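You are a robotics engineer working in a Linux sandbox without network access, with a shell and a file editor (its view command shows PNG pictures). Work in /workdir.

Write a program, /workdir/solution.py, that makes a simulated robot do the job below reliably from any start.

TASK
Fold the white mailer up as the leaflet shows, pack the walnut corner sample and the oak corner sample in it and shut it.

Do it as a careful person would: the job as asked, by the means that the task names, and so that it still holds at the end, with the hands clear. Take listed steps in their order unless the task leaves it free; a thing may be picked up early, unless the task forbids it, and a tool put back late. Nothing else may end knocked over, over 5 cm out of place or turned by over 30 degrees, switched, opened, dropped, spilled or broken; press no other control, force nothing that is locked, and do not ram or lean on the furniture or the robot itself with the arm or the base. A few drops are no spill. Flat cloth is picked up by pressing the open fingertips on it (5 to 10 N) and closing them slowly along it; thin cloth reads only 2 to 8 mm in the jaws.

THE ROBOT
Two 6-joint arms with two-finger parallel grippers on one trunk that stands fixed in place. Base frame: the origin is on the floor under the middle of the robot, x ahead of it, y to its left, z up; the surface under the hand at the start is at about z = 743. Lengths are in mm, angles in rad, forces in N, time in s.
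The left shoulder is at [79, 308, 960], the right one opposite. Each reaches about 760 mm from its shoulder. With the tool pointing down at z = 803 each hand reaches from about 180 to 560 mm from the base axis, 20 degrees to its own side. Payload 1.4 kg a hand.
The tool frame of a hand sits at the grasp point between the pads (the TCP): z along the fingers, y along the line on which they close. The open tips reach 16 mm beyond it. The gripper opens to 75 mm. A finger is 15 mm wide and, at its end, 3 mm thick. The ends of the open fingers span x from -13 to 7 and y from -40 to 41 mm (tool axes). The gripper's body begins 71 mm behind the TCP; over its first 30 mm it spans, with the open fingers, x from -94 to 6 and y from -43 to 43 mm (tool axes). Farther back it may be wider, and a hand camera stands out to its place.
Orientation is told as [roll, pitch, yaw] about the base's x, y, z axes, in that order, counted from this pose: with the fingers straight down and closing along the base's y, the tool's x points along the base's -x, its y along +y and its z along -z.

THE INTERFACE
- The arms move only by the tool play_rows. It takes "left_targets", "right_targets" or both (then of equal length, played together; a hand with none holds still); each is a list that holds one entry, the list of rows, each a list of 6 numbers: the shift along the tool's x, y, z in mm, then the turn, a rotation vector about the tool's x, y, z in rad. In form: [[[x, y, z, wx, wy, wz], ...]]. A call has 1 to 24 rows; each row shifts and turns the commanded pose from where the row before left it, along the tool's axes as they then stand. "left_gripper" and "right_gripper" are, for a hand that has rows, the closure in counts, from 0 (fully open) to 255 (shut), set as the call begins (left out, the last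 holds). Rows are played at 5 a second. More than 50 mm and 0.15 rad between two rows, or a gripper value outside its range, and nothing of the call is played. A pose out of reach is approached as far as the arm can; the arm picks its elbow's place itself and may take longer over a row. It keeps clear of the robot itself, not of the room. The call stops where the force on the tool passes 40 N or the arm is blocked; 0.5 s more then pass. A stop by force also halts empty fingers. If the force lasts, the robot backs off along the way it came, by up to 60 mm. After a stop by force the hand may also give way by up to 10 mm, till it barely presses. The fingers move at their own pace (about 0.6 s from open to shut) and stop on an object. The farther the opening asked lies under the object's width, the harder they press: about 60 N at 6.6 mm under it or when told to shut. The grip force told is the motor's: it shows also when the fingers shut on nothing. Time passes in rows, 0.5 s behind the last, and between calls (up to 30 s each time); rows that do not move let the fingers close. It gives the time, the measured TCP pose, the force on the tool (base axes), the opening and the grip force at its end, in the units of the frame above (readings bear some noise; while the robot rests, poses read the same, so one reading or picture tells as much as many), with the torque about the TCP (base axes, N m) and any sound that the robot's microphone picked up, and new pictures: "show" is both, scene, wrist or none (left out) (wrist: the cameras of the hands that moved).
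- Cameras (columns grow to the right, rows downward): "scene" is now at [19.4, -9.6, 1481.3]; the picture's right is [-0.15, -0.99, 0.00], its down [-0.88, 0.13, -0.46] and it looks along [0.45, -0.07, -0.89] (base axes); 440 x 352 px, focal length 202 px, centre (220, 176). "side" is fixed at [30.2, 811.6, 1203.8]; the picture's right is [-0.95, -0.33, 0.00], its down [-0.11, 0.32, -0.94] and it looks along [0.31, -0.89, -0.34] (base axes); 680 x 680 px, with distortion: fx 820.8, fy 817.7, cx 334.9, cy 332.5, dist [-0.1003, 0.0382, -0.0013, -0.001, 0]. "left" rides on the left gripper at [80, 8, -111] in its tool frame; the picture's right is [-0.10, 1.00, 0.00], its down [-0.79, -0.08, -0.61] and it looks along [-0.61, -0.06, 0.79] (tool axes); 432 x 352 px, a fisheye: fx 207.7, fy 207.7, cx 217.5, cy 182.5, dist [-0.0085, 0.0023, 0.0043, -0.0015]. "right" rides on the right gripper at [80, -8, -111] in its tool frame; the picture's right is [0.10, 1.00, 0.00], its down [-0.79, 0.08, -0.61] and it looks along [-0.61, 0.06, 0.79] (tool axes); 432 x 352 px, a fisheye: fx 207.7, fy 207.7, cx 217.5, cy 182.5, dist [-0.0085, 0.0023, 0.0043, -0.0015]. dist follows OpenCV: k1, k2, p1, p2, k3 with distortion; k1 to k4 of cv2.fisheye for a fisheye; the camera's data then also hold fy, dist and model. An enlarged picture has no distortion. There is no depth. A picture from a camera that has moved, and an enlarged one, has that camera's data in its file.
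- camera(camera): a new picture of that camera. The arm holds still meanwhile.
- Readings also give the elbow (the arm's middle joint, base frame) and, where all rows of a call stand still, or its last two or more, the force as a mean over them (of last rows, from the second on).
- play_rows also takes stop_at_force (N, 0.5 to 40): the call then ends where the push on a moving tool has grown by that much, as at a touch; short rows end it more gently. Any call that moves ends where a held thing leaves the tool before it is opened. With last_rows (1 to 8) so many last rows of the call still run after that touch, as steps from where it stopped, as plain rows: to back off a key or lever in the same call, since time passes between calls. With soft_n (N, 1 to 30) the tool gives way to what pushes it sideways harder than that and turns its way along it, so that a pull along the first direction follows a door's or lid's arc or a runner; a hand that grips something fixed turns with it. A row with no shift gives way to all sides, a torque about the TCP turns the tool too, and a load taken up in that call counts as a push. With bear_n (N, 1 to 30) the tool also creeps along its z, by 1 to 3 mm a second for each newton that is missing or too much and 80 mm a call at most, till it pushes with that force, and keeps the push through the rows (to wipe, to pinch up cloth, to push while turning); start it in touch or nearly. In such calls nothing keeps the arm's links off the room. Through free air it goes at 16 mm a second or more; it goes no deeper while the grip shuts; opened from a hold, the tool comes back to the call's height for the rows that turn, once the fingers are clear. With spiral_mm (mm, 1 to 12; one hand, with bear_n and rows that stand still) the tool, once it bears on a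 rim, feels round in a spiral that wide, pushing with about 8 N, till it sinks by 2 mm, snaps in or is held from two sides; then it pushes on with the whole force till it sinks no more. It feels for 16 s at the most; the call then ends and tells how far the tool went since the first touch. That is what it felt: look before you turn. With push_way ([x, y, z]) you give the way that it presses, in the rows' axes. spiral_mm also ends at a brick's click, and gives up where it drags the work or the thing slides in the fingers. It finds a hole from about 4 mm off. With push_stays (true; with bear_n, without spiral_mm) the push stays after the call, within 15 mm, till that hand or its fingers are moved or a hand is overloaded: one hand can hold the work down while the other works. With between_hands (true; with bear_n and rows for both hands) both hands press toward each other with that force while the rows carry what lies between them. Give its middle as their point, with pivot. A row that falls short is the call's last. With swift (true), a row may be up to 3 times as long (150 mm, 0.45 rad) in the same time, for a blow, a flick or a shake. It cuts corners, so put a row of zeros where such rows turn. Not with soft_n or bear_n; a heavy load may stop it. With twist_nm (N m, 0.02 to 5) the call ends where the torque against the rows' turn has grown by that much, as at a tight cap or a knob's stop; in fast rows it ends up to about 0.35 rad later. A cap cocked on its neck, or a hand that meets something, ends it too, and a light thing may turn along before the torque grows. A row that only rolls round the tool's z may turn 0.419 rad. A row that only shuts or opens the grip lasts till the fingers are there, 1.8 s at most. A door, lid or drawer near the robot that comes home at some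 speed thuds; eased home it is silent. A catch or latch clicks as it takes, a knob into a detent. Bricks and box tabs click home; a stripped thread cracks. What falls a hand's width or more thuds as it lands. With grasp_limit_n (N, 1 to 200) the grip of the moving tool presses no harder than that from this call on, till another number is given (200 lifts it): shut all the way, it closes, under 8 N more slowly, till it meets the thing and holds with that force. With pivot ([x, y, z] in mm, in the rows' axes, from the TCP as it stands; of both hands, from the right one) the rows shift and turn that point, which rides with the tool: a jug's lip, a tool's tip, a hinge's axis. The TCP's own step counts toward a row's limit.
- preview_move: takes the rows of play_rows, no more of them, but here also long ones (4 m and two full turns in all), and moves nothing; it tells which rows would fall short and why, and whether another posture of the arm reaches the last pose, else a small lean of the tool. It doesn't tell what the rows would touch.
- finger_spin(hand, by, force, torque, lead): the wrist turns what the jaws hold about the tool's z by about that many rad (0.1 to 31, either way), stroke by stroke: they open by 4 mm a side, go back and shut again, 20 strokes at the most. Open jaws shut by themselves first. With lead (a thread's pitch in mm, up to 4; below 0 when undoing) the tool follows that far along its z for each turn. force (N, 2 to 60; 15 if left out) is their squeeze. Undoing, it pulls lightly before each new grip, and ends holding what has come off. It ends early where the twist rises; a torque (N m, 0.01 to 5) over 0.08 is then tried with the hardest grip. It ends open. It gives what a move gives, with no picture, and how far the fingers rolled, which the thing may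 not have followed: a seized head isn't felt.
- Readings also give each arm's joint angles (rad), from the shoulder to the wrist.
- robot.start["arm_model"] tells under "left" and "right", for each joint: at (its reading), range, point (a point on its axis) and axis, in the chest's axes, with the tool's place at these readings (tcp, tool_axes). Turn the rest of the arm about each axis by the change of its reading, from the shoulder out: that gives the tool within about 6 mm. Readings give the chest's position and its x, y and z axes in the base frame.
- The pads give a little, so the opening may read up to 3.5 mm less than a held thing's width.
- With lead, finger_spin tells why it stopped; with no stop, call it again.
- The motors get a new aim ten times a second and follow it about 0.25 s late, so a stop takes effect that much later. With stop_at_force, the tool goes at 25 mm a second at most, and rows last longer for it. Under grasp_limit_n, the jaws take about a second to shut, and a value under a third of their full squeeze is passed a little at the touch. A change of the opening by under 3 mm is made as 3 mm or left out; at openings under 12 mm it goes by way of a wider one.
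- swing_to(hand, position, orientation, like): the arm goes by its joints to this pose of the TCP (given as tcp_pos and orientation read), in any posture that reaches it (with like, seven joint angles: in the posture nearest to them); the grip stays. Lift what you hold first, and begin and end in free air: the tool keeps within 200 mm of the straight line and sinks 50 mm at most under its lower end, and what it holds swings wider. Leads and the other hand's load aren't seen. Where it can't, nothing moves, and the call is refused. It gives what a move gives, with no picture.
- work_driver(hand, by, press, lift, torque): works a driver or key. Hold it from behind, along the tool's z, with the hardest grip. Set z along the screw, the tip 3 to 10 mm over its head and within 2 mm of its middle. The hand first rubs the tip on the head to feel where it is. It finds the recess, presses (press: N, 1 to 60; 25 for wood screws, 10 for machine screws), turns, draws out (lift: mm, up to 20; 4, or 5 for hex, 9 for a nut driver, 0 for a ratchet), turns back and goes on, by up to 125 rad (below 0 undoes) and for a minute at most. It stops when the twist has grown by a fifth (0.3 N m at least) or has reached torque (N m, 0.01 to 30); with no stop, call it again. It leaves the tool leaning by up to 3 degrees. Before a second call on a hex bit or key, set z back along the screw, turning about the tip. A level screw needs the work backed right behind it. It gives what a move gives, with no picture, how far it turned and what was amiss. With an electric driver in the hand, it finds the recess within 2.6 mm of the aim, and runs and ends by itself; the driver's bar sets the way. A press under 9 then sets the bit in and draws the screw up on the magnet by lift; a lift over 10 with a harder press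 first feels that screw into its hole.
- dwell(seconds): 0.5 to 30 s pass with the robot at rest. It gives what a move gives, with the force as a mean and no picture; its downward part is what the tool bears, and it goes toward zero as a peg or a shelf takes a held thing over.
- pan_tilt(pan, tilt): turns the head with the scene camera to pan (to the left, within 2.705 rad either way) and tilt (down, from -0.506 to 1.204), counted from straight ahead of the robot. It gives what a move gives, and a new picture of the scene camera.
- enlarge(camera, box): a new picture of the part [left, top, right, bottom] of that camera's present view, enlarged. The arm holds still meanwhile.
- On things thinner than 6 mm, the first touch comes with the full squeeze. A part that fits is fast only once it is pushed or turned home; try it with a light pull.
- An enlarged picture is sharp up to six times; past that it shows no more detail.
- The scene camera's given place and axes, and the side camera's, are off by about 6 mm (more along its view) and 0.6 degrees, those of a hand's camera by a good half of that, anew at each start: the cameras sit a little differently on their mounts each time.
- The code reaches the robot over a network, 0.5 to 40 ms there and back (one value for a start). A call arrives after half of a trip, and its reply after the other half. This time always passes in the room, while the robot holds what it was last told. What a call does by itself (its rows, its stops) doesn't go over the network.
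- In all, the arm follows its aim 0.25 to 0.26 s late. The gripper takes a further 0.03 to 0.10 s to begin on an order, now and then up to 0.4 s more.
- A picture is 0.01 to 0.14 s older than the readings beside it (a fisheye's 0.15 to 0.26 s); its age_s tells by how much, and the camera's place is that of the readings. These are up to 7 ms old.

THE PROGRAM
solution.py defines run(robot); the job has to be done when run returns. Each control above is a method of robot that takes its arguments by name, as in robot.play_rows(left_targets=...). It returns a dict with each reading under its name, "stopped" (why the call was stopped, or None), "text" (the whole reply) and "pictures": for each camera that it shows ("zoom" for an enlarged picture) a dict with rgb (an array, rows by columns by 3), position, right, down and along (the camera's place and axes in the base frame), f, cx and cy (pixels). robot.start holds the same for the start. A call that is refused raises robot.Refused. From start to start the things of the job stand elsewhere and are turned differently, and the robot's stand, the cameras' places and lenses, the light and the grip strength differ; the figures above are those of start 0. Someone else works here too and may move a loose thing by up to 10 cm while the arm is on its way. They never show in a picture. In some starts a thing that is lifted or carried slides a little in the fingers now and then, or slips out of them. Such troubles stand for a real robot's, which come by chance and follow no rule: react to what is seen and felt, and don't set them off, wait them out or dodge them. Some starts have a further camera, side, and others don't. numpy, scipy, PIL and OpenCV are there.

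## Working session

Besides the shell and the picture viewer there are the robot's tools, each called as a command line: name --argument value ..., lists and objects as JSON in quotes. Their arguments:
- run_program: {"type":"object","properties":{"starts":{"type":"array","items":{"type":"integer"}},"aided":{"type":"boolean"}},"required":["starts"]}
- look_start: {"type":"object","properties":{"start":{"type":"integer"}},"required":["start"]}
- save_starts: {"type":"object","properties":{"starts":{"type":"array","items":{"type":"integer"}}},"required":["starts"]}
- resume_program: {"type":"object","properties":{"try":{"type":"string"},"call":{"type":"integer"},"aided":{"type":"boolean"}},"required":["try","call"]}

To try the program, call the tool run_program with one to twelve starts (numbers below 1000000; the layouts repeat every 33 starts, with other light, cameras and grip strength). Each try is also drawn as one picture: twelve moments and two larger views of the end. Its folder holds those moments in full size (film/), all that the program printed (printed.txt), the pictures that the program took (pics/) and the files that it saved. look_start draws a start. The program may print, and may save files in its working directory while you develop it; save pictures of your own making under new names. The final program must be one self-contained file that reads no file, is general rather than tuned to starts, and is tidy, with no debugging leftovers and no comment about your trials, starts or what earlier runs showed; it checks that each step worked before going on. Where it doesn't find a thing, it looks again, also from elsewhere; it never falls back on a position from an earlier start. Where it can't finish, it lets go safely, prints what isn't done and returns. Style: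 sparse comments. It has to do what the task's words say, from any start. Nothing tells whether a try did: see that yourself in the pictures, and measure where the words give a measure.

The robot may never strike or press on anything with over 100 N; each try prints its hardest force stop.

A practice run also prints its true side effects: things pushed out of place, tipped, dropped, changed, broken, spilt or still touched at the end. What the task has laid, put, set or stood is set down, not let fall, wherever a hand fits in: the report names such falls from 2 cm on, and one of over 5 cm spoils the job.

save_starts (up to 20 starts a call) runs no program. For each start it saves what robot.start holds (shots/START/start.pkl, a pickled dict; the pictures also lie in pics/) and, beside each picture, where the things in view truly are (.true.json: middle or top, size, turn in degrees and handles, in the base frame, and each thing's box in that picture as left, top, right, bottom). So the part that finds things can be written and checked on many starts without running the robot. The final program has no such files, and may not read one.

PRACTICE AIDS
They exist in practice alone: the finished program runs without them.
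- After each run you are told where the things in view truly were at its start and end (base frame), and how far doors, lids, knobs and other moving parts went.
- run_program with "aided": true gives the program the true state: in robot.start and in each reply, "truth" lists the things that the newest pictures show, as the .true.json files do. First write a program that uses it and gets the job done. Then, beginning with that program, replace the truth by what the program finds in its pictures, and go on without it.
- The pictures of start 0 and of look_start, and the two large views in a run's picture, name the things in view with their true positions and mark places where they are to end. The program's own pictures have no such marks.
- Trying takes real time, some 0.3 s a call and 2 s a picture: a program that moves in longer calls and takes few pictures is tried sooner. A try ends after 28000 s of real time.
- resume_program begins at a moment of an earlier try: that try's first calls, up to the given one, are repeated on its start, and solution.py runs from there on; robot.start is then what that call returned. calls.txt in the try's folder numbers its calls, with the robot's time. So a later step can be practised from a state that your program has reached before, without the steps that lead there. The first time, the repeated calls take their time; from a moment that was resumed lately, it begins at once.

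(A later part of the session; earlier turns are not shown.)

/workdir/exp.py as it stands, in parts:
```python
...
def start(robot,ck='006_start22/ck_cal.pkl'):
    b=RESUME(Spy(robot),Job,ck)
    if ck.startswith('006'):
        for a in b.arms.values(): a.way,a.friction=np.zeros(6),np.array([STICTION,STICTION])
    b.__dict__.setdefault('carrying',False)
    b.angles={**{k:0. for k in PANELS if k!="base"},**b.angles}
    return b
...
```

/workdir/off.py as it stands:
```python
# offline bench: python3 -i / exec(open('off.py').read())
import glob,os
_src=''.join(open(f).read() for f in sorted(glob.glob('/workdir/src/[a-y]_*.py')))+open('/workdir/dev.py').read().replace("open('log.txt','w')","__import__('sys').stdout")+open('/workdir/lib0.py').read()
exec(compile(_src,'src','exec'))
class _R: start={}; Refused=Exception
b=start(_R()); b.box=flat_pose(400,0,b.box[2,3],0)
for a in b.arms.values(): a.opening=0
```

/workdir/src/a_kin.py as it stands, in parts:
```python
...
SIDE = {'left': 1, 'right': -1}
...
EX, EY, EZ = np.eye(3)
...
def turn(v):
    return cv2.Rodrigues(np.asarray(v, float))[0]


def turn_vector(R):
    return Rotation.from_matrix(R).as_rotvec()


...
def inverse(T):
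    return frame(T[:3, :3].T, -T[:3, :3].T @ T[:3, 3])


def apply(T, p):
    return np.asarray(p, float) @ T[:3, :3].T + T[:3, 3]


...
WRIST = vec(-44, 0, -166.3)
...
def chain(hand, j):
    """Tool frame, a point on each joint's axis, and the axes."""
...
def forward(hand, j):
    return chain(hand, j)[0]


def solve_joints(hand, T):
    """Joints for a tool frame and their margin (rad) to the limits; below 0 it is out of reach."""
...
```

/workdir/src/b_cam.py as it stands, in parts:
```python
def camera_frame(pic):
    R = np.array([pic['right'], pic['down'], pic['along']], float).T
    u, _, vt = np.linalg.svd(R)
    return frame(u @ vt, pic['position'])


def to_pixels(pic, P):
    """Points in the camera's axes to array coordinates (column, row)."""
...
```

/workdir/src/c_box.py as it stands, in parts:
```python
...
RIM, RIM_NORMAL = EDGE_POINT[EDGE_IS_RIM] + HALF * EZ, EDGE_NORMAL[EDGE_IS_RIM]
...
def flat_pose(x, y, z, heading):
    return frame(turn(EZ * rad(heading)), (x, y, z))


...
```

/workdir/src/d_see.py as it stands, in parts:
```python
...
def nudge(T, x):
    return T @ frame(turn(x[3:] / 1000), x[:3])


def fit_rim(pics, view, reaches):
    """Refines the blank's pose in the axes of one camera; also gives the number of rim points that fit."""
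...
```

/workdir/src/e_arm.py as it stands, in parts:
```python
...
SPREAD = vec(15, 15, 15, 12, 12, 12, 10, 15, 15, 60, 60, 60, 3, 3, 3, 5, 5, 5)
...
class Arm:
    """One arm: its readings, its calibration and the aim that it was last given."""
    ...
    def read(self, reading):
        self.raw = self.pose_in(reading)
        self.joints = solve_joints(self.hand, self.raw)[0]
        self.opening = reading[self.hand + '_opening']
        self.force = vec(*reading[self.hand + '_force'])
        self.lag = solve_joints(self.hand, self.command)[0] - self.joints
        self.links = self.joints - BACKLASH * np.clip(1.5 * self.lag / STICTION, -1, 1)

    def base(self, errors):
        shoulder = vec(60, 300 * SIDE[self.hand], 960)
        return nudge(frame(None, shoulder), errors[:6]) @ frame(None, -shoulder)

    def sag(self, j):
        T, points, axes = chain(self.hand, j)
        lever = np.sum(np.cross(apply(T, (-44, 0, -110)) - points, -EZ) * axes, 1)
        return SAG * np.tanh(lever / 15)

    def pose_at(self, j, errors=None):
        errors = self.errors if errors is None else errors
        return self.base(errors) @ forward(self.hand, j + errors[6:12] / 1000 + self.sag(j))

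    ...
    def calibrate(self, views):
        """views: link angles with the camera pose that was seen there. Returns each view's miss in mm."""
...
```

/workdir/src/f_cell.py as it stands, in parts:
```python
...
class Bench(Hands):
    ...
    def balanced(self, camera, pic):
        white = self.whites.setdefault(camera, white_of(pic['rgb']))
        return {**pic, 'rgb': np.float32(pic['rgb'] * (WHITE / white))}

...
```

```bash
cd /workdir && grep cal runs/097_start1/log.txt | sed -E 's/ +/ /g'; for k in 0 2 3; do echo == $k; awk '/turn the left ears/{exit} {print}' runs/097_start$k/log.txt | grep -vE "sample \[|STAGE put" | sed -E 's/ +/ /g; s/\[ /[/g; s/(Linner|Rinner|Ltop|Rtop)=[-0-9]+ ?//g' | cut -c1-150 | head -52; done
```

```text
[30] cal left [0.7 1.4 1. 1.1 1.3 1. 0.6 0.5 0.8 1.1] [-17.2 -13.1 9.4 -3.4 -16. -11.1 -7.5 15.8 -1.7 -50. 30.5 26.9 1. 1.7 -5.4 0.3 -0.2 -0.4]
[51] cal right [ 2.4 1.3 4.7 15. 9.7 10.4 7.1 12.4 1.4 14.1] [ -27.1 -8.9 5.6 5.9 -2.5 -9.6 -6.5 8.6 13.4 -118.3 -16.1 -38.6 1.2 3.6 4.1 1.5 -2.1 -2. ]
[79] cal right [ 2.7 3.4 2.8 7.8 13.9 8.3 4. 5.6 0.8 10.8] [ -32.9 -12. 18. 2.8 -6.6 -6. -4.2 28.7 15. -143.4 -13.3 -33.2 0.1 3. 4. 1.1 -2.5 -1.6]
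== 0
[10] blank [314.1 -59.6 753.8] 8.59 0.85 262
[30] cal left [0.8 1. 0.6 0.8 1. 1. 0.5 1.2 1.1 1.7] [-0.2 11.4 -1. 0.7 -14.9 4.2 2.9 13.5 3.7 -3.1 -43.6 -0.7 -0.2 -0.6 5.3 -1.4 4.2 3.3]
[51] cal right [0.5 0.8 0.5 0.9 1.1 0.9 0.7 1. 0.7 0.8] [-12.2 0. 1.2 -3.8 -5.4 -10.4 -7. 3.5 5.4 -46.2 53.1 111.1 2.9 4. -8.5 3. -3.8 -3.4]
[55] goal [375. -10.] 2.5 0.29 49.51
[55] shift right [500.8 -410.7] [465. -470.] 46.04
[63] picked 27.1 [-27.9 10.7 0. ] 0.83
[79] shift left [548.6 168.3] [540. 340.] 45.73
[87] picked 27.1 [10.9 -28.5 -0.1] 1.45
[104] STAGE slide the mailer within reach
[104] slide 7 7 [-1. 1. 0.]
[104] RELAXED left [13. -0. -1.] ['<lambda>', 'slide', 'reach', 'travel']
[113] RELAXED left [7. -0. -0.] ['until', '<lambda>', 'slide', 'move']
[116] slid [-2.2 4.4 -1.1] [1.4 -4.1 -0.5]
[117] slid [-2. 4.4 -1. ] [1.7 -3.9 -0.4]
[118] slid [-1.7 4.4 -1.1] [1.9 -3.7 -0.4]
[130] blank [367.8 -11. 753. ] 0.35 0.88 270
[150] cal left [0.6 1. 1. 1. 1.1 2.1 0.5 1.2 0.7 0.5] [0.6 12.1 -3.5 2.2 -15.6 2.6 1.8 9.3 4.9 -1. -43.8 -2.2 0.2 -0.3 5.2 -1.3 4.5 3.2]
[171] cal right [1.2 1.2 1.1 0.9 1.2 2.1 0.6 0.8 0.7 1.2] [-13.3 -0.1 -0.7 -3.7 -6.5 -11.1 -7.5 7.5 -3.4 -39.6 52.3 111. 2.7 3.3 -8.5 2.5 -2.9 -2.7]
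[174] look moved(0,0,-0) t0
[174] STAGE loosen the right side
[184] pry [-0.1 0.1 -1.5] 64.2 12.2
[190] look moved(0,0,0) t0 
[190] STAGE loosen the left side
[202] pry [-0.5 -0.2 -2.5] 64.2 13.2
[208] look moved(-0,1,-0) t0 
[208] STAGE loosen the front wall
[218] pry [-4.1 1.3 -3.6] 62.7 11.0
[224] look moved(-0,0,0) t0
[224] STAGE raise the front wall
[231] look moved(0,0,-0) t0
[239] 75 [-89.4 61.4 49.3] to [-84.3 62. 47.7] op 64.5 (369,-17,1) t0 front=67 
[241] front peak [-28.1 60.4 34.8] to [-24.7 62. 27.9] op 25.7 (369,-17,1) t0 front=136 Lfe=-3 Rfe=-3 
[250] look moved(0,0,-0) t0
[250] STAGE raise the back wall
[250] CROWDED left 378.17 ['raise_back', 'slip_under_lid', 'reach']
[266] pry [-0.5 1. -2. ] 58.7 9.6
[268] pried [59.9 -121.7 -2.3] to [62.3 -119.3 -0.6] op 57.0 (368,-17,1) t0 back=11 Rbe=10 Rfe=-1 
[273] look moved(2,3,-2) t0 back=0
[285] back peak [65.5 81.9 105. ] to [73.2 84. 105.3] op 0.0 (372,-14,-2) t0 front=80 Rfe=-1 
[298] look moved(-0,-0,0) t0
[301] back peak [-26.6 86.9 54.2] to [-19.3 84. 61.5] op 0.0 (372,-14,-2) t0 front=80 Lfe=-1 Rfe=-1 
[309] look moved(-0,1,-0) t0
== 2
[10] blank [429.5 -120.5 759.4] -11.46 0.76 304
[30] cal left [1.1 1.2 0.5 0.7 0.5 0.9 0.9 1.4 0.9 1. ] [2.9 -8.7 9.6 -1.2 -13.5 -8.4 -5.7 7.2 7.2 24.6 33.9 -39.1 2.6 -0.1 8. 1.4 -1.8 -2.8]
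[51] cal right [1.4 0.9 1. 0.9 0.8 0.8 0.7 1. 0.6 0.6] [-12.3 -5.1 13.7 1.8 -10.2 -2.6 -1.8 6. 8.7 -40.6 4.9 -120.8 3. 0.5 7.8 -2.8 1.8 -0.6]
[55] goal [420. -10.] 2.5 1.66 11.53
[55] shift right [635.5 68.2] [270. -485.] 32.17
[67] shift left [705.1 68.3] [410. -36.2] 12.4
[77] picked 27.0 [30.2 -29.2 2.7] 4.83
[95] shift right [412. -43.9] [255. -365.] 38.1
[102] picked 27.0 [9.2 -26.6 0.5] 1.83
[118] STAGE slide the mailer within reach
[118] slide 14 14 [1. 1. 0.]
[129] slid [-4.7 9.9 -1.6] [-0.6 -1.4 -0.7]
[130] slid [-6.2 11.8 -1.8] [0.1 -0.2 -0.6]
[131] slid [-6.2 12.1 -1.7] [0.6 1.8 -0.5]
[143] blank [417.6 -5.3 759.5] 3.33 0.78 253
[163] cal left [1. 0.8 0.6 0.5 0.9 1. 0.8 1.2 1. 1.3] [2.2 -9.4 11.7 -1.5 -12.2 -7.3 -5. 10.2 5.9 22.3 33.6 -37.8 2.6 -0.4 7.6 0.3 -2.2 -3.1]
[184] cal right [1.1 0.9 0.9 1. 0.8 1.8 1.1 1.2 1. 1.3] [-11.3 -6.1 13.1 0.6 -14.2 -1.2 -0.9 12.2 5.1 -37.1 6.8 -118.2 2.8 0.9 7.2 -3.7 2.7 0.2]
[187] look moved(0,0,-0) t0
[187] STAGE loosen the right side
[198] pry [1.6 -1.5 -2.7] 62.4 12.2
[204] look moved(0,1,0) t0
[204] STAGE loosen the left side
[217] pry [0.2 0.5 -3.5] 62.1 7.6
[223] look moved(-0,-1,-0) t0 
[223] STAGE loosen the front wall
[232] pry [-7.5 7.3 -7.7] 65.0 12.6
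[238] look moved(1,0,0) t0 
[238] STAGE raise the front wall
[246] look moved(0,0,0) t0
[255] 75 [-93.4 67.2 45.1] to [-84.3 62. 47.7] op 64.5 (428,7,1) t0 front=55 
[257] front peak [-31.1 61.8 27.4] to [-24.7 62. 27.9] op 24.7 (428,7,1) t0 front=134 
[266] look moved(6,3,-3) t0 front=73
[266] STAGE raise the back wall
[266] RELAXED left [0. -6. 0.] ['raise_back', 'slip_under_lid', 'reach', 'travel']
[282] pry [-2. -1.9 -3.9] 60.3 11.0
[284] pried [49.2 -121.5 -5.6] to [60.4 -121.7 -2.5] op 37.4 (426,7,0) t0 Rbe=1 Rfe=-1 
[288] look moved(-3,-0,-0) t0
[288] STAGE raise the back wall
[288] RELAXED left [0. -6. 0.] ['raise_back', 'slip_under_lid', 'reach', 'travel']
[303] pry [-1. 1.4 -4.1] 62.4 12.3
[305] pried [63.7 -121.2 -3.2] to [61. -118.5 -2.8] op 55.9 (425,7,0) t0 back=17 Rbe=12 Rfe=-1 
[310] look moved(2,-4,-3) t0 back=6 Lwing=3
[319] back peak [84.1 90.3 96.7] to [73.2 84. 105.3] op 0.0 (431,1,-5) t0 back=87 front=73 Lwing=10 lid=-5 Rbe=1 Rfe=-1
[330] look moved(2,-3,-2) t0 back=45 Lwing=11
[333] back peak [-15.4 84.9 65.4] to [-19.3 84. 61.5] op 0.0 (429,0,-4) t0 Lbe=-4 Lfe=-1 Lwing=9 lid=11 Rbe=-4 Rfe=-1 
[336] RELAXED left [0. -7. 0.] ['until', 'raise_back', 'fold_back', 'move']
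[341] look moved(-0,1,0) t0
== 3
[10] blank [443.6 -112.5 740.5] -5.01 0.89 303
[30] cal left [2.2 0.6 1.3 0.6 0.8 0.9 0.9 0.7 1. 1.4] [6.6 8.1 -11.2 -1.6 -11.9 -2.7 -1.9 -1. 9.4 35.2 21.2 29. -0.5 0.4 -2.6 -0.1 -1.9 -1. ]
[51] cal right [0.9 1.5 1.2 1.4 1.5 1. 0.6 0.9 0.7 2.5] [-18.3 7.3 -2.6 -2.9 -6.8 -0.2 -0.1 4.9 6.5 -87. 10.8 40.6 -0.4 -0.5 -0.3 -0.5 -2.2 -1.2]
[55] goal [420. 0.] 3.0 1.64 8.0
[55] shift left [709.8 235.3] [410. -33.8] 30.86
[63] picked 27.4 [6.9 -26.4 3.4] 3.31
[82] shift right [409. -32.5] [315. -410.] 37.48
[90] picked 27.1 [8.6 -25.2 1.5] 1.12
[107] STAGE slide the mailer within reach
[107] slide 12 12 [1. 1. 0.]
[118] slid [0. -2.1 -0.7] [-3.4 -7.6 0.1]
[119] slid [-3.2 4.3 -0.9] [-3. -6.2 0.2]
[120] slid [-8.9 11. -1. ] [-2.7 -1.7 0. ]
[132] blank [415.8 3.7 740.5] 3.42 0.79 250
[152] cal left [1.1 1. 1. 0.8 0.9 1.6 0.6 0.5 1.2 1.5] [7.4 9. -6.9 -1.9 -13.4 -3.9 -2.7 8.9 10.4 24.7 20.2 28.9 -0.3 0.9 -3.5 -1.3 -3.3 -2.1]
[173] cal right [3.1 2.7 1.2 1.6 1.8 3.4 1.1 2.3 1.8 4.2] [-15.6 8.9 4.2 -2.1 -6.5 -0.7 -0.5 14.1 28.3 -114.2 10.6 39. 0.3 0.7 -0.9 0. -0.9 -0.8]
[176] look moved(0,0,0) t0
[176] STAGE loosen the right side
[185] pry [0.4 -0. -1.5] 64.4 10.8
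[191] look moved(1,-0,0) t0 
[191] STAGE loosen the left side
[203] pry [0.3 2.6 -3.2] 60.5 10.3
[209] look moved(-1,0,-0) t0 
[209] STAGE loosen the front wall
[221] pry [-4.5 3.9 -5.7] 65.0 14.2
[227] look moved(2,-0,0) t0
[227] STAGE raise the front wall
[235] look moved(0,-0,-0) t0
[242] 75 [-90.6 69.1 45.2] to [-84.3 62. 47.7] op 64.6 (425,-3,-1) t0 front=56 
[244] front peak [-24.9 62.2 30.2] to [-24.7 62. 27.9] op 25.7 (425,-3,-1) t0 front=135 Lfe=-1 Rfe=-1 
[253] look moved(8,4,-4) t0 front=72
[253] STAGE raise the back wall
[253] RELAXED left [0. -7. 0.] ['raise_back', 'slip_under_lid', 'reach', 'travel']
[274] pry [-0.3 -0.2 -2.4] 57.4 8.4
[276] pried [54.4 -119.3 -3.9] to [62.2 -120.1 -1.2] op 37.1 (424,-3,0) t0 Rfe=-1 
[280] look moved(-1,-1,0) t0
[280] STAGE raise the back wall
[299] pry [2.2 2.9 -2.5] 56.0 11.3
[300] STOPPED stopped in row 7 (right hand): the held thing left the tool; the comma [-0.1, 0.4, 0.1] [0.6, 0.7, 2.3]
[302] pried [55.9 -115.7 -5. ] to [65. -117.9 -1.8] op 34.6 (425,-4,1) t0 Rbe=5 Rfe=-1 Rwing=1
[306] look moved(-11,-3,-2) t0
[306] STAGE raise the back wall
[306] RELAXED left [0. -7. 0.] ['raise_back', 'slip_under_lid', 'reach', 'travel']
[323] pry [-0.7 1.3 -2.9] 61.6 8.9
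[325] pried [49.4 -118.3 -3.8] to [61.5 -118.5 -1.6] op 34.6 (412,-7,-2) t0 Rfe=-1 Rwing=1
[329] look moved(-1,-1,0) t0
[329] STAGE raise the back wall
[329] RELAXED left [0. -6. 0.] ['raise_back', 'slip_under_lid', 'reach', 'travel']
[344] pry [-0.5 -1.2 -3. ] 62.6 12.5
[346] pried [58.4 -121.3 -0.8] to [61.5 -121.3 -1.7] op 59.8 (412,-8,-2) t0 Rfe=-1 Rwing=1
[351] look moved(3,-1,-3) t0 back=-0
[359] back peak [66.1 82.4 98. ] to [73.2 84. 105.3] op 0.0 (415,-8,-5) t0 front=72 Rfe=-1 
```

```bash
cd /workdir && ls runs/097_start1/pics | head -60 | tr '\n' ' '; cat runs/097_start1/pics/033_right.json 2>/dev/null | tr -d ' \n' | cut -c1-500; echo; sed -n '/^def rim_matches/,$p' src/d_see.py
```

```text
000_left.json 000_left.png 000_right.json 000_right.png 000_scene.json 000_scene.png 000_side.json 000_side.png 001_scene.json 001_scene.png 004_scene.json 004_scene.png 006_scene.json 006_scene.png 007_zoom.json 007_zoom.png 008_zoom.json 008_zoom.png 009_zoom.json 009_zoom.png 010_zoom.json 010_zoom.png 012_left.json 012_left.png 015_left.json 015_left.png 017_left.json 017_left.png 020_left.json 020_left.png 023_left.json 023_left.png 025_left.json 025_left.png 028_left.json 028_left.png 030_left.json 030_left.png 033_left.json 033_left.png 036_left.json 036_left.png 040_right.json 040_right.png 043_right.json 043_right.png 045_right.json 045_right.png 048_right.json 048_right.png 051_right.json 051_right.png 053_right.json 053_right.png 056_right.json 056_right.png 058_right.json 058_right.png 061_right.json 061_right.png 
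def rim_matches(pic, view, reach):
    """Where the flat blank's rim shows as a step from white to green; view takes it into the camera's axes."""
    red = cv2.GaussianBlur(pic['rgb'][..., 0], (0, 0), 0.6)
    green = cv2.GaussianBlur(greenness(pic['rgb']), (0, 0), 0.8)
    uv, n = image_normals(pic, view, RIM, RIM_NORMAL, np.cross(EZ, RIM_NORMAL))
    offsets = np.arange(-reach, reach + 0.1, 0.5)
    n1 = n[:, None]
    q = uv[:, None] + offsets[None, :, None] * n1
    bright = sample(red, q - n1)
    step = (bright - sample(red, q + n1)) * in_picture(pic, q)
    step *= (sample(green, q + 4 * n1) > 0.09) & (sample(green, q - 4 * n1) < 0.07)
    at, height = peak(step, offsets)
    ok = (height > max(12, 0.4 * np.percentile(height, 85))) & (apply(view, RIM)[:, 2] > 20)
    return RIM[ok], (uv + at[:, None] * n)[ok], n[ok]


def nudge(T, x):
    return T @ frame(turn(x[3:] / 1000), x[:3])


def fit_rim(pics, view, reaches):
    """Refines the blank's pose in the axes of one camera; also gives the number of rim points that fit."""
    good = 0
    for reach in reaches:
        found = [(pic, *rim_matches(pic, view, reach)) for pic in pics]

        def misses(x):
            V = inverse(nudge(inverse(view), x))
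            return np.concatenate([np.sum((to_pixels(pic, apply(V, P)) - uv) * n, 1) for pic, P, uv, n in found])
        if sum(len(f[1]) for f in found) < 30:
            return view, 0
        x = least_squares(lambda x: np.r_[misses(x), x[:3] / 40, x[3:] / 200], np.zeros(6),
                          loss='cauchy', f_scale=reach / 5, max_nfev=20).x
        good = int((np.abs(misses(x)) < 0.8).sum())
        view = inverse(nudge(inverse(view), x))
    return view, good
```

```bash
cd /workdir && cat runs/097_start1/pics/040_right.json | tr -d ' \n' | cut -c1-600; echo; cat src/b_cam.py | head -30; cat > t6.py <<'E'
exec(open('off.py').read())
import json
from PIL import Image
def load(f):
    d=json.load(open(f)); d['rgb']=np.array(Image.open(f[:-4]+'png').convert('RGB')); return d
fs=sorted(glob.glob('runs/097_start1/pics/*_right.json')); print(load(fs[1]).keys())
E
python3 t6.py
```

```text
{"position":[371.9,-105.3,1007.0],"right":[-0.7902,0.6129,0.0081],"down":[0.4917,0.626,0.6054],"along":[0.3659,0.4823,-0.7959],"f":207.7,"cx":217.5,"cy":182.5,"fy":207.7,"dist":[-0.0085,0.0023,0.0043,-0.0015],"model":"fisheye","age_s":0.174}

def camera_frame(pic):
    R = np.array([pic['right'], pic['down'], pic['along']], float).T
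    u, _, vt = np.linalg.svd(R)
    return frame(u @ vt, pic['position'])


def to_pixels(pic, P):
    """Points in the camera's axes to array coordinates (column, row)."""
    P = np.asarray(P, float)
    if pic.get('model') == 'fisheye':
        r = np.maximum(np.hypot(P[..., 0], P[..., 1]), 1e-9)
        t = np.minimum(np.arctan2(r, P[..., 2]), 1.6)
        k = pic['dist']
        scale = t * (1 + k[0] * t ** 2 + k[1] * t ** 4 + k[2] * t ** 6 + k[3] * t ** 8) / r
    else:
        scale = 1 / np.maximum(P[..., 2], 1.)
    f = vec(pic['f'], pic.get('fy') or pic['f'])
    return P[..., :2] * scale[..., None] * f + vec(pic['cx'], pic['cy']) - 0.5


def to_rays(pic, uv):
    f = vec(pic['f'], pic.get('fy') or pic['f'])
    xy = (np.asarray(uv, float) + 0.5 - vec(pic['cx'], pic['cy'])) / f
    r = np.maximum(np.linalg.norm(xy, axis=-1, keepdims=True), 1e-9)
    t = np.arctan(r)
    if pic.get('model') == 'fisheye':
        k, t = pic['dist'], r
        for _ in range(5):
            t = r / (1 + k[0] * t ** 2 + k[1] * t ** 4 + k[2] * t ** 6 + k[3] * t ** 8)
    return np.concatenate([xy / r * np.sin(t), np.cos(t)], -1)
dict_keys(['position', 'right', 'down', 'along', 'f', 'cx', 'cy', 'fy', 'dist', 'model', 'age_s', 'rgb'])
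```

```bash
cd /workdir && cat > t6.py <<'E'
exec(open('off.py').read())
import json
from PIL import Image
def load(f):
    d=json.load(open(f)); d['rgb']=np.array(Image.open(f[:-4]+'png').convert('RGB')); return d
fs=sorted(glob.glob('runs/097_start1/pics/*_right.json'))
st=pickle.load(open('shots/1/start.pkl','rb')); a=Arm('right',st); a.mount=inverse(a.raw)@camera_frame(st['pictures']['right'])
box=flat_pose(381.8,68.2,768.7,15.95); views=[]; ims=[]
for f in fs[1:11]:
    pic=b.balanced('r',load(f)); a.links=solve_joints('right',camera_frame(pic)@inverse(a.mount))[0]
    v0=inverse(a.camera)@box; view,good=fit_rim([pic],v0,(30,25,15,8,4,3)[2*bool(views):])
    views.append((a.links,box@inverse(view))); print(good,(a.links*10).round())
    if len(views) in (1,3): print(a.calibrate(views),a.errors)
    im=np.uint8(np.clip(pic['rgb'],0,255))
    for V,c in ((v0,(0,0,255)),(view,(255,0,0))):
        for u in to_pixels(pic,apply(V,RIM)): cv2.circle(im,tuple(int(round(x)) for x in u),0,c,2)
    ims.append(im)
print(a.calibrate(views),a.errors); pickle.dump((a.__dict__,views),open('cal.pkl','wb'))
for j,c in views:
    D=inverse(a.pose_at(j))@c@inverse(nudge(a.mount,a.errors[12:])); T,P,ax=chain('right',j); w=T[:3,:3]@turn_vector(D[:3,:3])
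    print(D[:3,3],1000*np.linalg.solve(ax[3:].T,w),np.sum(np.cross(apply(T,(-44,0,-110))-P,-EZ)*ax,1)[3:])
Image.fromarray(np.vstack([np.hstack(ims[:4]),np.hstack(ims[4:8])])).save('m.png')
E
python3 t6.py
```

```text
203 [ 6. 10.  7. 14.  0. -2.]
[0.1] [-15.7 -12.4  -4.6   1.6  -3.3   0.4   0.3  -5.7  -3.9 -89.7 -17.4 -18.2   0.2  -0.6  -0.3  -0.7  -0.2  -0.3]
135 [ 4. 11.  7. 15.  4. 10.]
139 [ 8. 12.  5. 15. -5. 12.]
[1.7 0.9 1.3] [ -24.1   -9.     2.8   -3.2    0.1  -11.3   -7.6    0.7   -5.  -100.   -11.4  -39.3    0.9   -0.8    4.4   -0.3   -2.1   -2.4]
132 [ 8.  9. 12.  5.  0. 11.]
152 [ 7. 11.  5. 11.  1. -0.]
167 [ 8. 12.  4. 15.  0.  1.]
181 [10. 12.  6. 15. -5. -8.]
124 [  8.   7.  13.   6.   3. -14.]
121 [  8.  10.   8.  15.   0. -13.]
184 [ 5. 13.  4. 15.  6. -4.]
[ 4.   2.4  6.1 12.9  9.1  9.9  7.1 11.4  1.3 13.6] [ -26.8   -8.1    2.7    8.3   -0.4   -9.1   -6.2   -2.9   24.1 -118.7  -20.5  -39.4    0.5    5.     3.6    1.    -0.8   -1. ]
[ 1.6 -3.5  0.5] [-2.2 -1.3  4.6] [-1.  -0.3 -0. ]
[ 0.2  2.1 -0.3] [-3.3 -4.4  0.8] [-29.4 -18.8  -0. ]
[-0.  -0.4  6. ] [ 5.9 -0.1  5.9] [-4.  27.9 -0. ]
[11.3  1.1 -5. ] [ -5.  -12.7  -9.8] [61.6 -1.  -0. ]
[ 0.9 -5.4  7.1] [ 4.9  4.8 -3.4] [53.5 -2.9  0. ]
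[-0.7 -7.8  5.8] [6.4 5.  5.6] [-5.1 -0.  -0. ]
[ 0.1  6.1 -3.6] [-1.5 -1.8 -0.2] [-20.2  24.4   0. ]
[-11.    0.3  -1.9] [ -0.6  -3.3 -11.2] [ 52.  -17.1  -0. ]
[-0.9  0.2 -0.4] [-3.5  2.  -1.2] [-30.1  -1.4   0. ]
[ -1.2 -13.1   2.9] [3.8 3.3 1.9] [ -0.6 -30.2   0. ]
```

View /workdir/m.png

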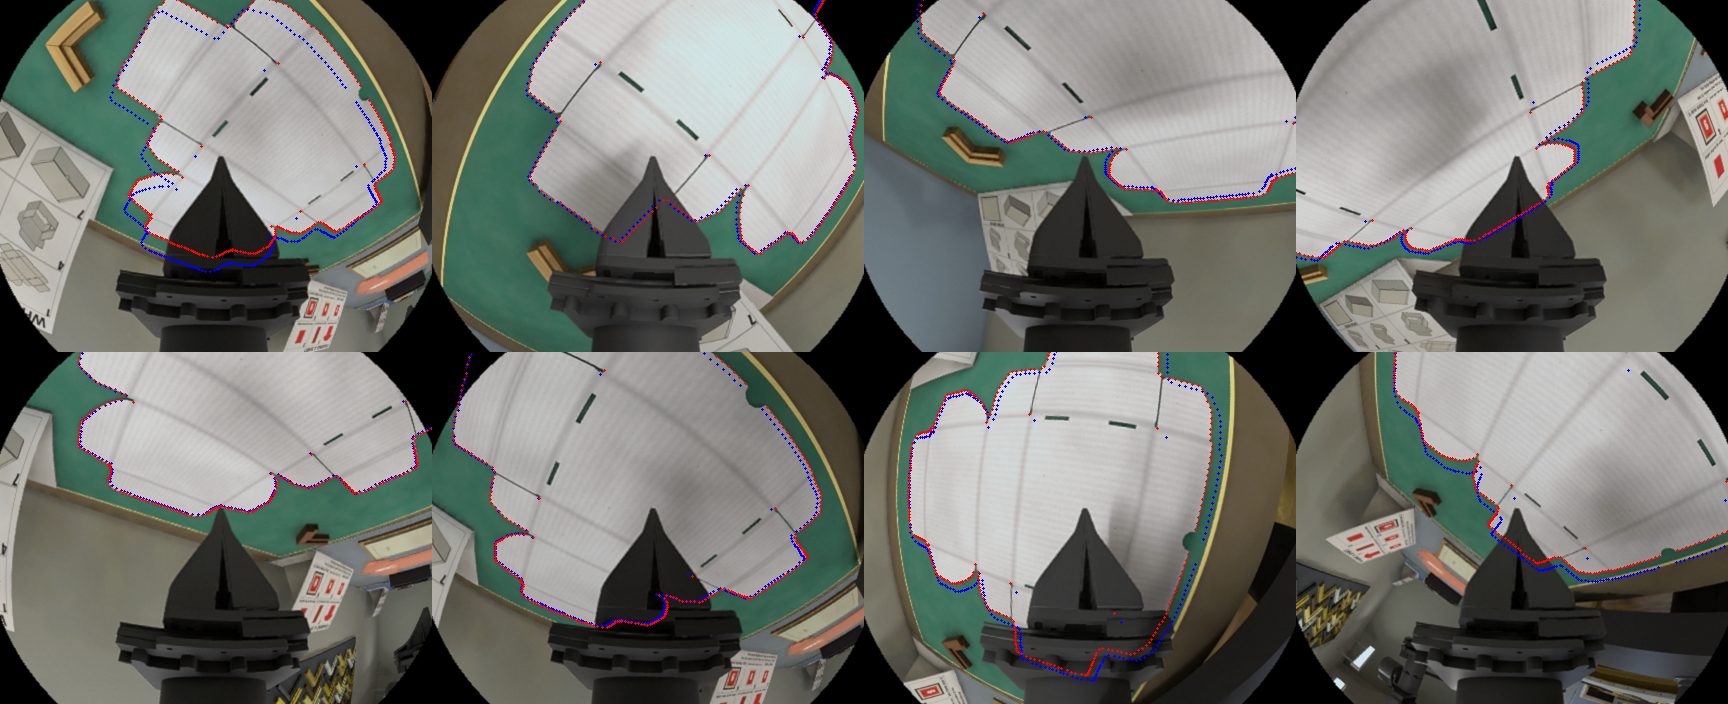

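```bash
cd /workdir && cat > t7.py <<'E'
exec(open('off.py').read())
d,views=pickle.load(open('cal.pkl','rb')); a=Arm.__new__(Arm); a.__dict__.update(d)
for sp in ((10,15,15),(60,60,60),(200,200,200)):
    SPREAD[6:9]=sp; a.errors=np.zeros(18); a.calibrate(views[:3]); print(a.calibrate(views),a.errors); print(a.calibrate(views),a.errors)
st=pickle.load(open('shots/1/start.pkl','rb'))
for h in SIDE:
    print(st[h+'_joint angles'],Arm(h,st).joints*1000)
for j,c in views:
    T=a.pose_at(j); P=c@inverse(nudge(a.mount,a.errors[12:])); print((j*100).round(), turn(-j[0]*EZ)@(P[:3,3]-T[:3,3]))
E
python3 t7.py
```

```text
[ 4.   2.4  6.1 12.9  9.1  9.9  7.1 11.4  1.3 13.6] [ -26.8   -8.1    2.7    8.3   -0.4   -9.1   -6.2   -2.9   24.1 -118.7  -20.5  -39.4    0.5    5.     3.6    1.    -0.8   -1. ]
[ 4.   2.4  6.1 12.9  9.1  9.9  7.1 11.4  1.3 13.6] [ -26.8   -8.1    2.7    8.3   -0.4   -9.1   -6.2   -2.9   24.1 -118.7  -20.5  -39.4    0.5    5.     3.6    1.    -0.8   -1. ]
[ 5.8  7.9  2.3 12.4  6.   6.  10.1  9.5  4.3  8.6] [ -29.6  -12.2   45.3   -4.2   -5.5   -0.5  -13.5   48.    89.8 -238.6   -7.1  -37.5   -1.8    3.3    5.2    1.4   -2.9   -1.3]
[ 5.8  7.9  2.3 12.4  6.   6.  10.1  9.5  4.3  8.6] [ -29.6  -12.2   45.3   -4.2   -5.5   -0.5  -13.5   48.    89.8 -238.6   -7.1  -37.5   -1.8    3.3    5.2    1.4   -2.9   -1.3]
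[ 5.8  8.   2.3 12.4  6.   5.9 10.1  9.4  4.3  8.5] [ -29.7  -12.2   46.    -4.2   -5.8   -0.   -14.    49.2   91.1 -240.8   -7.   -37.5   -1.8    3.3    5.2    1.3   -2.9   -1.3]
[ 5.8  8.   2.3 12.4  6.   5.9 10.1  9.4  4.3  8.5] [ -29.7  -12.2   46.    -4.2   -5.8   -0.   -14.    49.2   91.1 -240.8   -7.   -37.5   -1.8    3.3    5.2    1.3   -2.9   -1.3]
[-0.785, 0.051, 0.0, 1.826, 1.26, 1.583, -0.773] [ 785.1   50.6 1827.7 1258.5   12.1  773.2]
[-0.38, 0.113, 0.0, 1.656, 1.393, 1.587, -0.374] [-380.4  113.3 1657.3 1392.7  -16.  -375.3]
[ 64.  97.  74. 144.   0. -18.] [-5.5 -1.1  1.3]
[ 36. 115.  74. 148.  35. 103.] [6.8 3.8 1.5]
[ 77. 119.  50. 149. -52. 118.] [ 0.5 -1.5 -1.4]
[ 82.  93. 120.  52.   2. 107.] [ 2.7 11.1  3. ]
[ 74. 112.  47. 113.   6.  -4.] [-3.6 -3.4 -3.3]
[ 83. 124.  44. 150.   0.   5.] [-0.  -5.7 -0.8]
[105. 121.  59. 150. -46. -79.] [-3.   6.8  6.7]
[  76.   74.  133.   64.   34. -142.] [-0.1  8.9  2.4]
[  76.  105.   84.  149.    3. -125.] [0.8 1.9 3.6]
[ 46. 126.  40. 148.  57. -44.] [ 4.5 -5.7 -4.3]
```

```bash
cd /workdir && cat > t7.py <<'E'
exec(open('off.py').read())
d,views=pickle.load(open('cal.pkl','rb')); a=Arm.__new__(Arm); a.__dict__.update(d)
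X=flat_pose(389,83,760,16.7)@inverse(flat_pose(381.8,68.2,768.7,15.95))
for j,c in views:
    e=a.errors.copy(); e[:9]=0; e[12:15]=0; T=a.pose_at(j,e); raw=forward('right',j); P=X@c@inverse(nudge(a.mount,e[12:])); Z=turn(-j[0]*EZ)
    print((j*100).round(),'true',Z@(P[:3,3]-raw[:3,3]),'model',Z@(T[:3,3]-raw[:3,3]),'rot',1000*Z@turn_vector(P[:3,:3]@raw[:3,:3].T),'diff(tool)',P[:3,:3].T@(P[:3,3]-T[:3,3]))
E
python3 t7.py
```

```text
[ 64.  97.  74. 144.   0. -18.] true [ 18.8   3.3 -11.2] model [29.1 -5.1 -3.4] rot [ -16.9 -105.    31.3] diff(tool) [ 9.  10.6  6.6]
[ 36. 115.  74. 148.  35. 103.] true [ 11.9  -0.2 -18.1] model [23.9 -4.1 -9.4] rot [ -12.  -120.4   37.9] diff(tool) [ 6.2 -8.8 10.9]
[ 77. 119.  50. 149. -52. 118.] true [ 17.   0. -10.] model [26.9 -3.7 -0.1] rot [-13.7 -81.6  26. ] diff(tool) [11.5 -6.4  6.1]
[ 82.  93. 120.  52.   2. 107.] true [ 6.2 12.9  5.7] model [24.  -4.3 10.8] rot [ -48.6 -106.    22.5] diff(tool) [23.7 -6.2 -6. ]
[ 74. 112.  47. 113.   6.  -4.] true [22.2  1.7 -4.1] model [27.  -5.2  8.2] rot [-28.  -96.8  28.2] diff(tool) [9.8 7.3 8.6]
[ 83. 124.  44. 150.   0.   5.] true [ 23.6  -0.2 -16.6] model [28.8 -5.1 -4.6] rot [-10.9 -98.2  31.1] diff(tool) [ 6.   4.9 11.6]
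[105. 121.  59. 150. -46. -79.] true [ 15.6  19.6 -11.4] model [26.3 -3.6 -4. ] rot [-12.7 -91.7  35. ] diff(tool) [-10.8  24.1  -3.4]
[  76.   74.  133.   64.   34. -142.] true [ 8.6 22.5  9.8] model [27.1 -4.  12.9] rot [ -38.7 -116.9   28.6] diff(tool) [-25.2  20.2   2.1]
[  76.  105.   84.  149.    3. -125.] true [ 16.8  14.5 -12.8] model [30.5 -4.  -6.1] rot [  -5.3 -111.    40.8] diff(tool) [-14.1  17.3   8.6]
[ 46. 126.  40. 148.  57. -44.] true [ 24.5  -1.4 -18.3] model [27.9 -4.7 -5.6] rot [ -13.5 -117.5   28.3] diff(tool) [ 5.8 -1.2 12.2]
```

```bash
cd /workdir && cat > t7.py <<'E'
exec(open('off.py').read())
d,views=pickle.load(open('cal.pkl','rb')); a=Arm.__new__(Arm); a.__dict__.update(d)
def misses(e):
    out=[]
    for j,c in views:
        D=inverse(a.pose_at(j,e))@c@inverse(nudge(a.mount,e[12:18])); out.append(np.r_[D[:3,3],200*turn_vector(D[:3,:3])])
    return np.array(out)
for name,idx in (('baserot',[3,4,5,6]),('cam',range(12,18)),('all',range(18))):
    S=SPREAD.copy(); S[list(idx)]*=20
    x=least_squares(lambda e:np.r_[misses(e).ravel(),e/S],np.zeros(18),x_scale=S).x; print(name,np.linalg.norm(misses(x),axis=1),x)
print(a.mount); st=pickle.load(open('shots/1/start.pkl','rb')); print({k:v for k,v in st.items() if 'chest' in k}); print(st['arm_model']['right'])
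E
python3 t7.py | cut -c1-1500
```

```text
baserot [4.7 6.7 5.7 9.9 6.8 8.  7.3 9.7 3.5 9. ] [ -26.5  -16.    30.5   -7.8   11.     0.1   -1.3   24.4   49.3 -191.3  -18.   -27.6   -2.4    3.9    3.3    1.4   -1.8   -0.7]
cam [ 4.7  6.7  5.7 10.   6.8  7.9  7.3  9.5  3.5  9. ] [ -26.5  -16.2   29.7   -5.6    8.4   -0.6   -0.4   27.    48.5 -189.9  -17.8   -8.2   -4.7    4.2    3.3    1.6    9.6  -16. ]
all [5.3 7.1 5.5 9.7 6.7 7.9 7.3 9.5 3.4 8.7] [ -27.4  -15.6   38.8   -5.8    8.3   -2.4   -0.5   36.8   64.  -215.2  -17.6  -24.    -2.9    3.6    3.4    1.5    1.2   -4.6]
[[   0.1   -0.8   -0.6   80.1]
 [   1.     0.1    0.1   -7.9]
 [  -0.    -0.6    0.8 -110.9]
 [   0.     0.     0.     1. ]]
{'chest position': [0.1, 0.1, 960.0], 'chest axes': [[1.0, 0.0003, 0.0], [-0.0003, 1.0, 0.0], [0.0, 0.0, 1.0]]}
{'at': [-0.37978, 0.11397, 0.0, 1.65684, 1.39347, 1.58703, -0.37385], 'range': [[-2.58309, 3.01942], [-1.53589, 2.05949], [0.0, 0.0], [0.03491, 3.05433], [-1.53589, 1.53589], [0.03491, 3.10669], [-2.05949, 2.05949]], 'point': [[60.0, -300.0, -40.9], [78.6, -307.4, 0.0], [78.6, -307.4, 0.0], [106.5, -318.5, 262.3], [340.5, -412.0, 272.4], [375.6, -426.0, 197.6], [338.0, -411.6, 163.2]], 'axis': [[0.0, 0.0, 1.0], [0.3707, 0.9287, 0.0], [0.0, 0.0, 0.0], [0.3707, 0.9287, 0.0], [0.3707, 0.9287, 0.0], [-0.9285, 0.3706, 0.0227], [-0.0271, -0.0067, -0.9996]], 'slides': [False, False, False, False, False, False, False], 'tcp': [290.5, -412.2, 33.4], 'tool_axes': [[-0.9996, 0.0058, 0.027], [0.0056, 1.0, -0.0068], [-0.0271, -0.0067, -0.9996]]}
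```

```bash
cd /workdir && cat > t7.py <<'E'
exec(open('off.py').read())
d,views=pickle.load(open('cal.pkl','rb')); a=Arm.__new__(Arm); a.__dict__.update(d)
X=flat_pose(389,83,760,16.7)@inverse(flat_pose(381.8,68.2,768.7,15.95))
for j,c in views:
    raw=forward('right',j); P=X@c@inverse(a.mount); Z=turn(-j[0]*EZ)
    print((j*100).round(),'tcp',raw[:3,3].round(),'d',P[:3,3]-raw[:3,3],'dtool',raw[:3,:3].T@(P[:3,3]-raw[:3,3]),'wrist',Z@(apply(P,WRIST)-apply(raw,WRIST)))
def model(j,e,kind):
    raw=forward('right',j); T=forward('right',j+e[6:12]/1000+a.sag(j)); dd=T[:3,3]-raw[:3,3]; n=np.linalg.norm(dd)+1e-6
    if kind=='cap': T[:3,3]=raw[:3,3]+dd*min(1,(20+e[18])/n)
    if kind=='scale': T[:3,3]=raw[:3,3]+dd*(1+e[18]/30)
    if kind=='affine': T[:3,3]+=e[18:27].reshape(3,3)@(raw[:3,3]-(400,0,850))/300
    return a.base(e)@T
for kind in('cap','scale','affine'):
    def misses(e):
        out=[]
        for j,c in views:
            D=inverse(model(j,e,kind))@c@inverse(nudge(a.mount,e[12:18])); out.append(np.r_[D[:3,3],200*turn_vector(D[:3,:3])])
        return np.array(out)
    S=np.r_[SPREAD,[50]*9]; x=least_squares(lambda e:np.r_[misses(e).ravel(),e/S],np.r_[a.errors,[0]*9],x_scale=S).x; print(kind,np.linalg.norm(misses(x),axis=1),x)
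E
python3 t7.py | sed -E 's/ +/ /g'
```

```text
[ 64. 97. 74. 144. 0. -18.] tcp [420. -42. 896.] d [ 13.1 13.7 -11.3] dtool [-19. -0.3 11.2] wrist [ 0.9 7.4 -7.7]
[ 36. 115. 74. 148. 35. 103.] tcp [440. -60. 843.] d [ 11.1 4. -18.2] dtool [-12.6 10.7 14. ] wrist [ -1.1 3.4 -11.3]
[ 77. 119. 50. 149. -52. 118.] tcp [445. 8. 853.] d [ 12. 11.7 -10.1] dtool [-2.1 17.7 8.3] wrist [ 2.4 2.6 -9.6]
[ 82. 93. 120. 52. 2. 107.] tcp [417. 141. 819.] d [-5.2 13.3 5.6] dtool [ 7.5 13.2 -1.7] wrist [-9. 18.8 0.4]
[ 74. 112. 47. 113. 6. -4.] tcp [470. 85. 893.] d [15.3 16.1 -4.2] dtool [-18.5 0.2 13. ] wrist [ 6.2 5.5 -7.5]
[ 83. 124. 44. 150. 0. 5.] tcp [372. 47. 841.] d [ 16.1 17.2 -16.7] dtool [-24.2 0.9 15.8] wrist [ 7.4 3. -12.6]
[105. 121. 59. 150. -46. -79.] tcp [374. 44. 851.] d [ -9.1 23.2 -11.4] dtool [-27.2 2.8 -0.7] wrist [-0. 22.9 -8.7]
[ 76. 74. 133. 64. 34. -142.] tcp [440. 79. 862.] d [-9. 22.3 9.7] dtool [-24.4 -8.5 2.4] wrist [-9.2 26.5 1.5]
[ 76. 105. 84. 149. 3. -125.] tcp [399. -31. 841.] d [ 2.4 22. -12.9] dtool [-19.5 -14. 9. ] wrist [-2.9 17.1 -8.5]
[ 46. 126. 40. 148. 57. -44.] tcp [458. -21. 852.] d [ 22.6 9.5 -18.4] dtool [-17.5 -20.6 14.6] wrist [ 8.6 1.7 -13.5]
cap [ 3.1 5.3 6. 11.6 7.8 8.1 7.8 10.3 3.1 10.3] [ -25.2 -13.7 5.9 1.2 3.2 -4.9 1.4 0.1 24.8 -132.5 -18.5 -30.2 -2.1 5.2 3.3 1.2 -2.1 -0.9 9.2 0. 0. 0. 0. 0. 0. 0. 0. ]
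scale [4.3 6.8 5.7 8.7 8.1 7.7 7.7 9.4 4.9 8.4] [ -28.3 -18.9 24.5 -2.8 -0.3 -16.2 14.9 14.6 46. -164.1 -14.7 -26.9 -2.2 2.7 3.7 -0.5 -2.2 -1. 7.2 0. 0. 0. 0. 0. 0. 0. 0. ]
affine [ 4.5 5.2 3. 5. 4.3 10.5 3.9 5.8 3.6 6.5] [ -33.4 -10.5 40.8 -4.7 -1.7 -10.9 -7.6 43.6 66.7 -215.3 -10.8 -42.2 -3.6 3.8 5.1 0.6 -1.4 -0.1 20.7 -16.3 -23.4 19.2 2.5 -45.4 -16. 0.1 -9.2]
```

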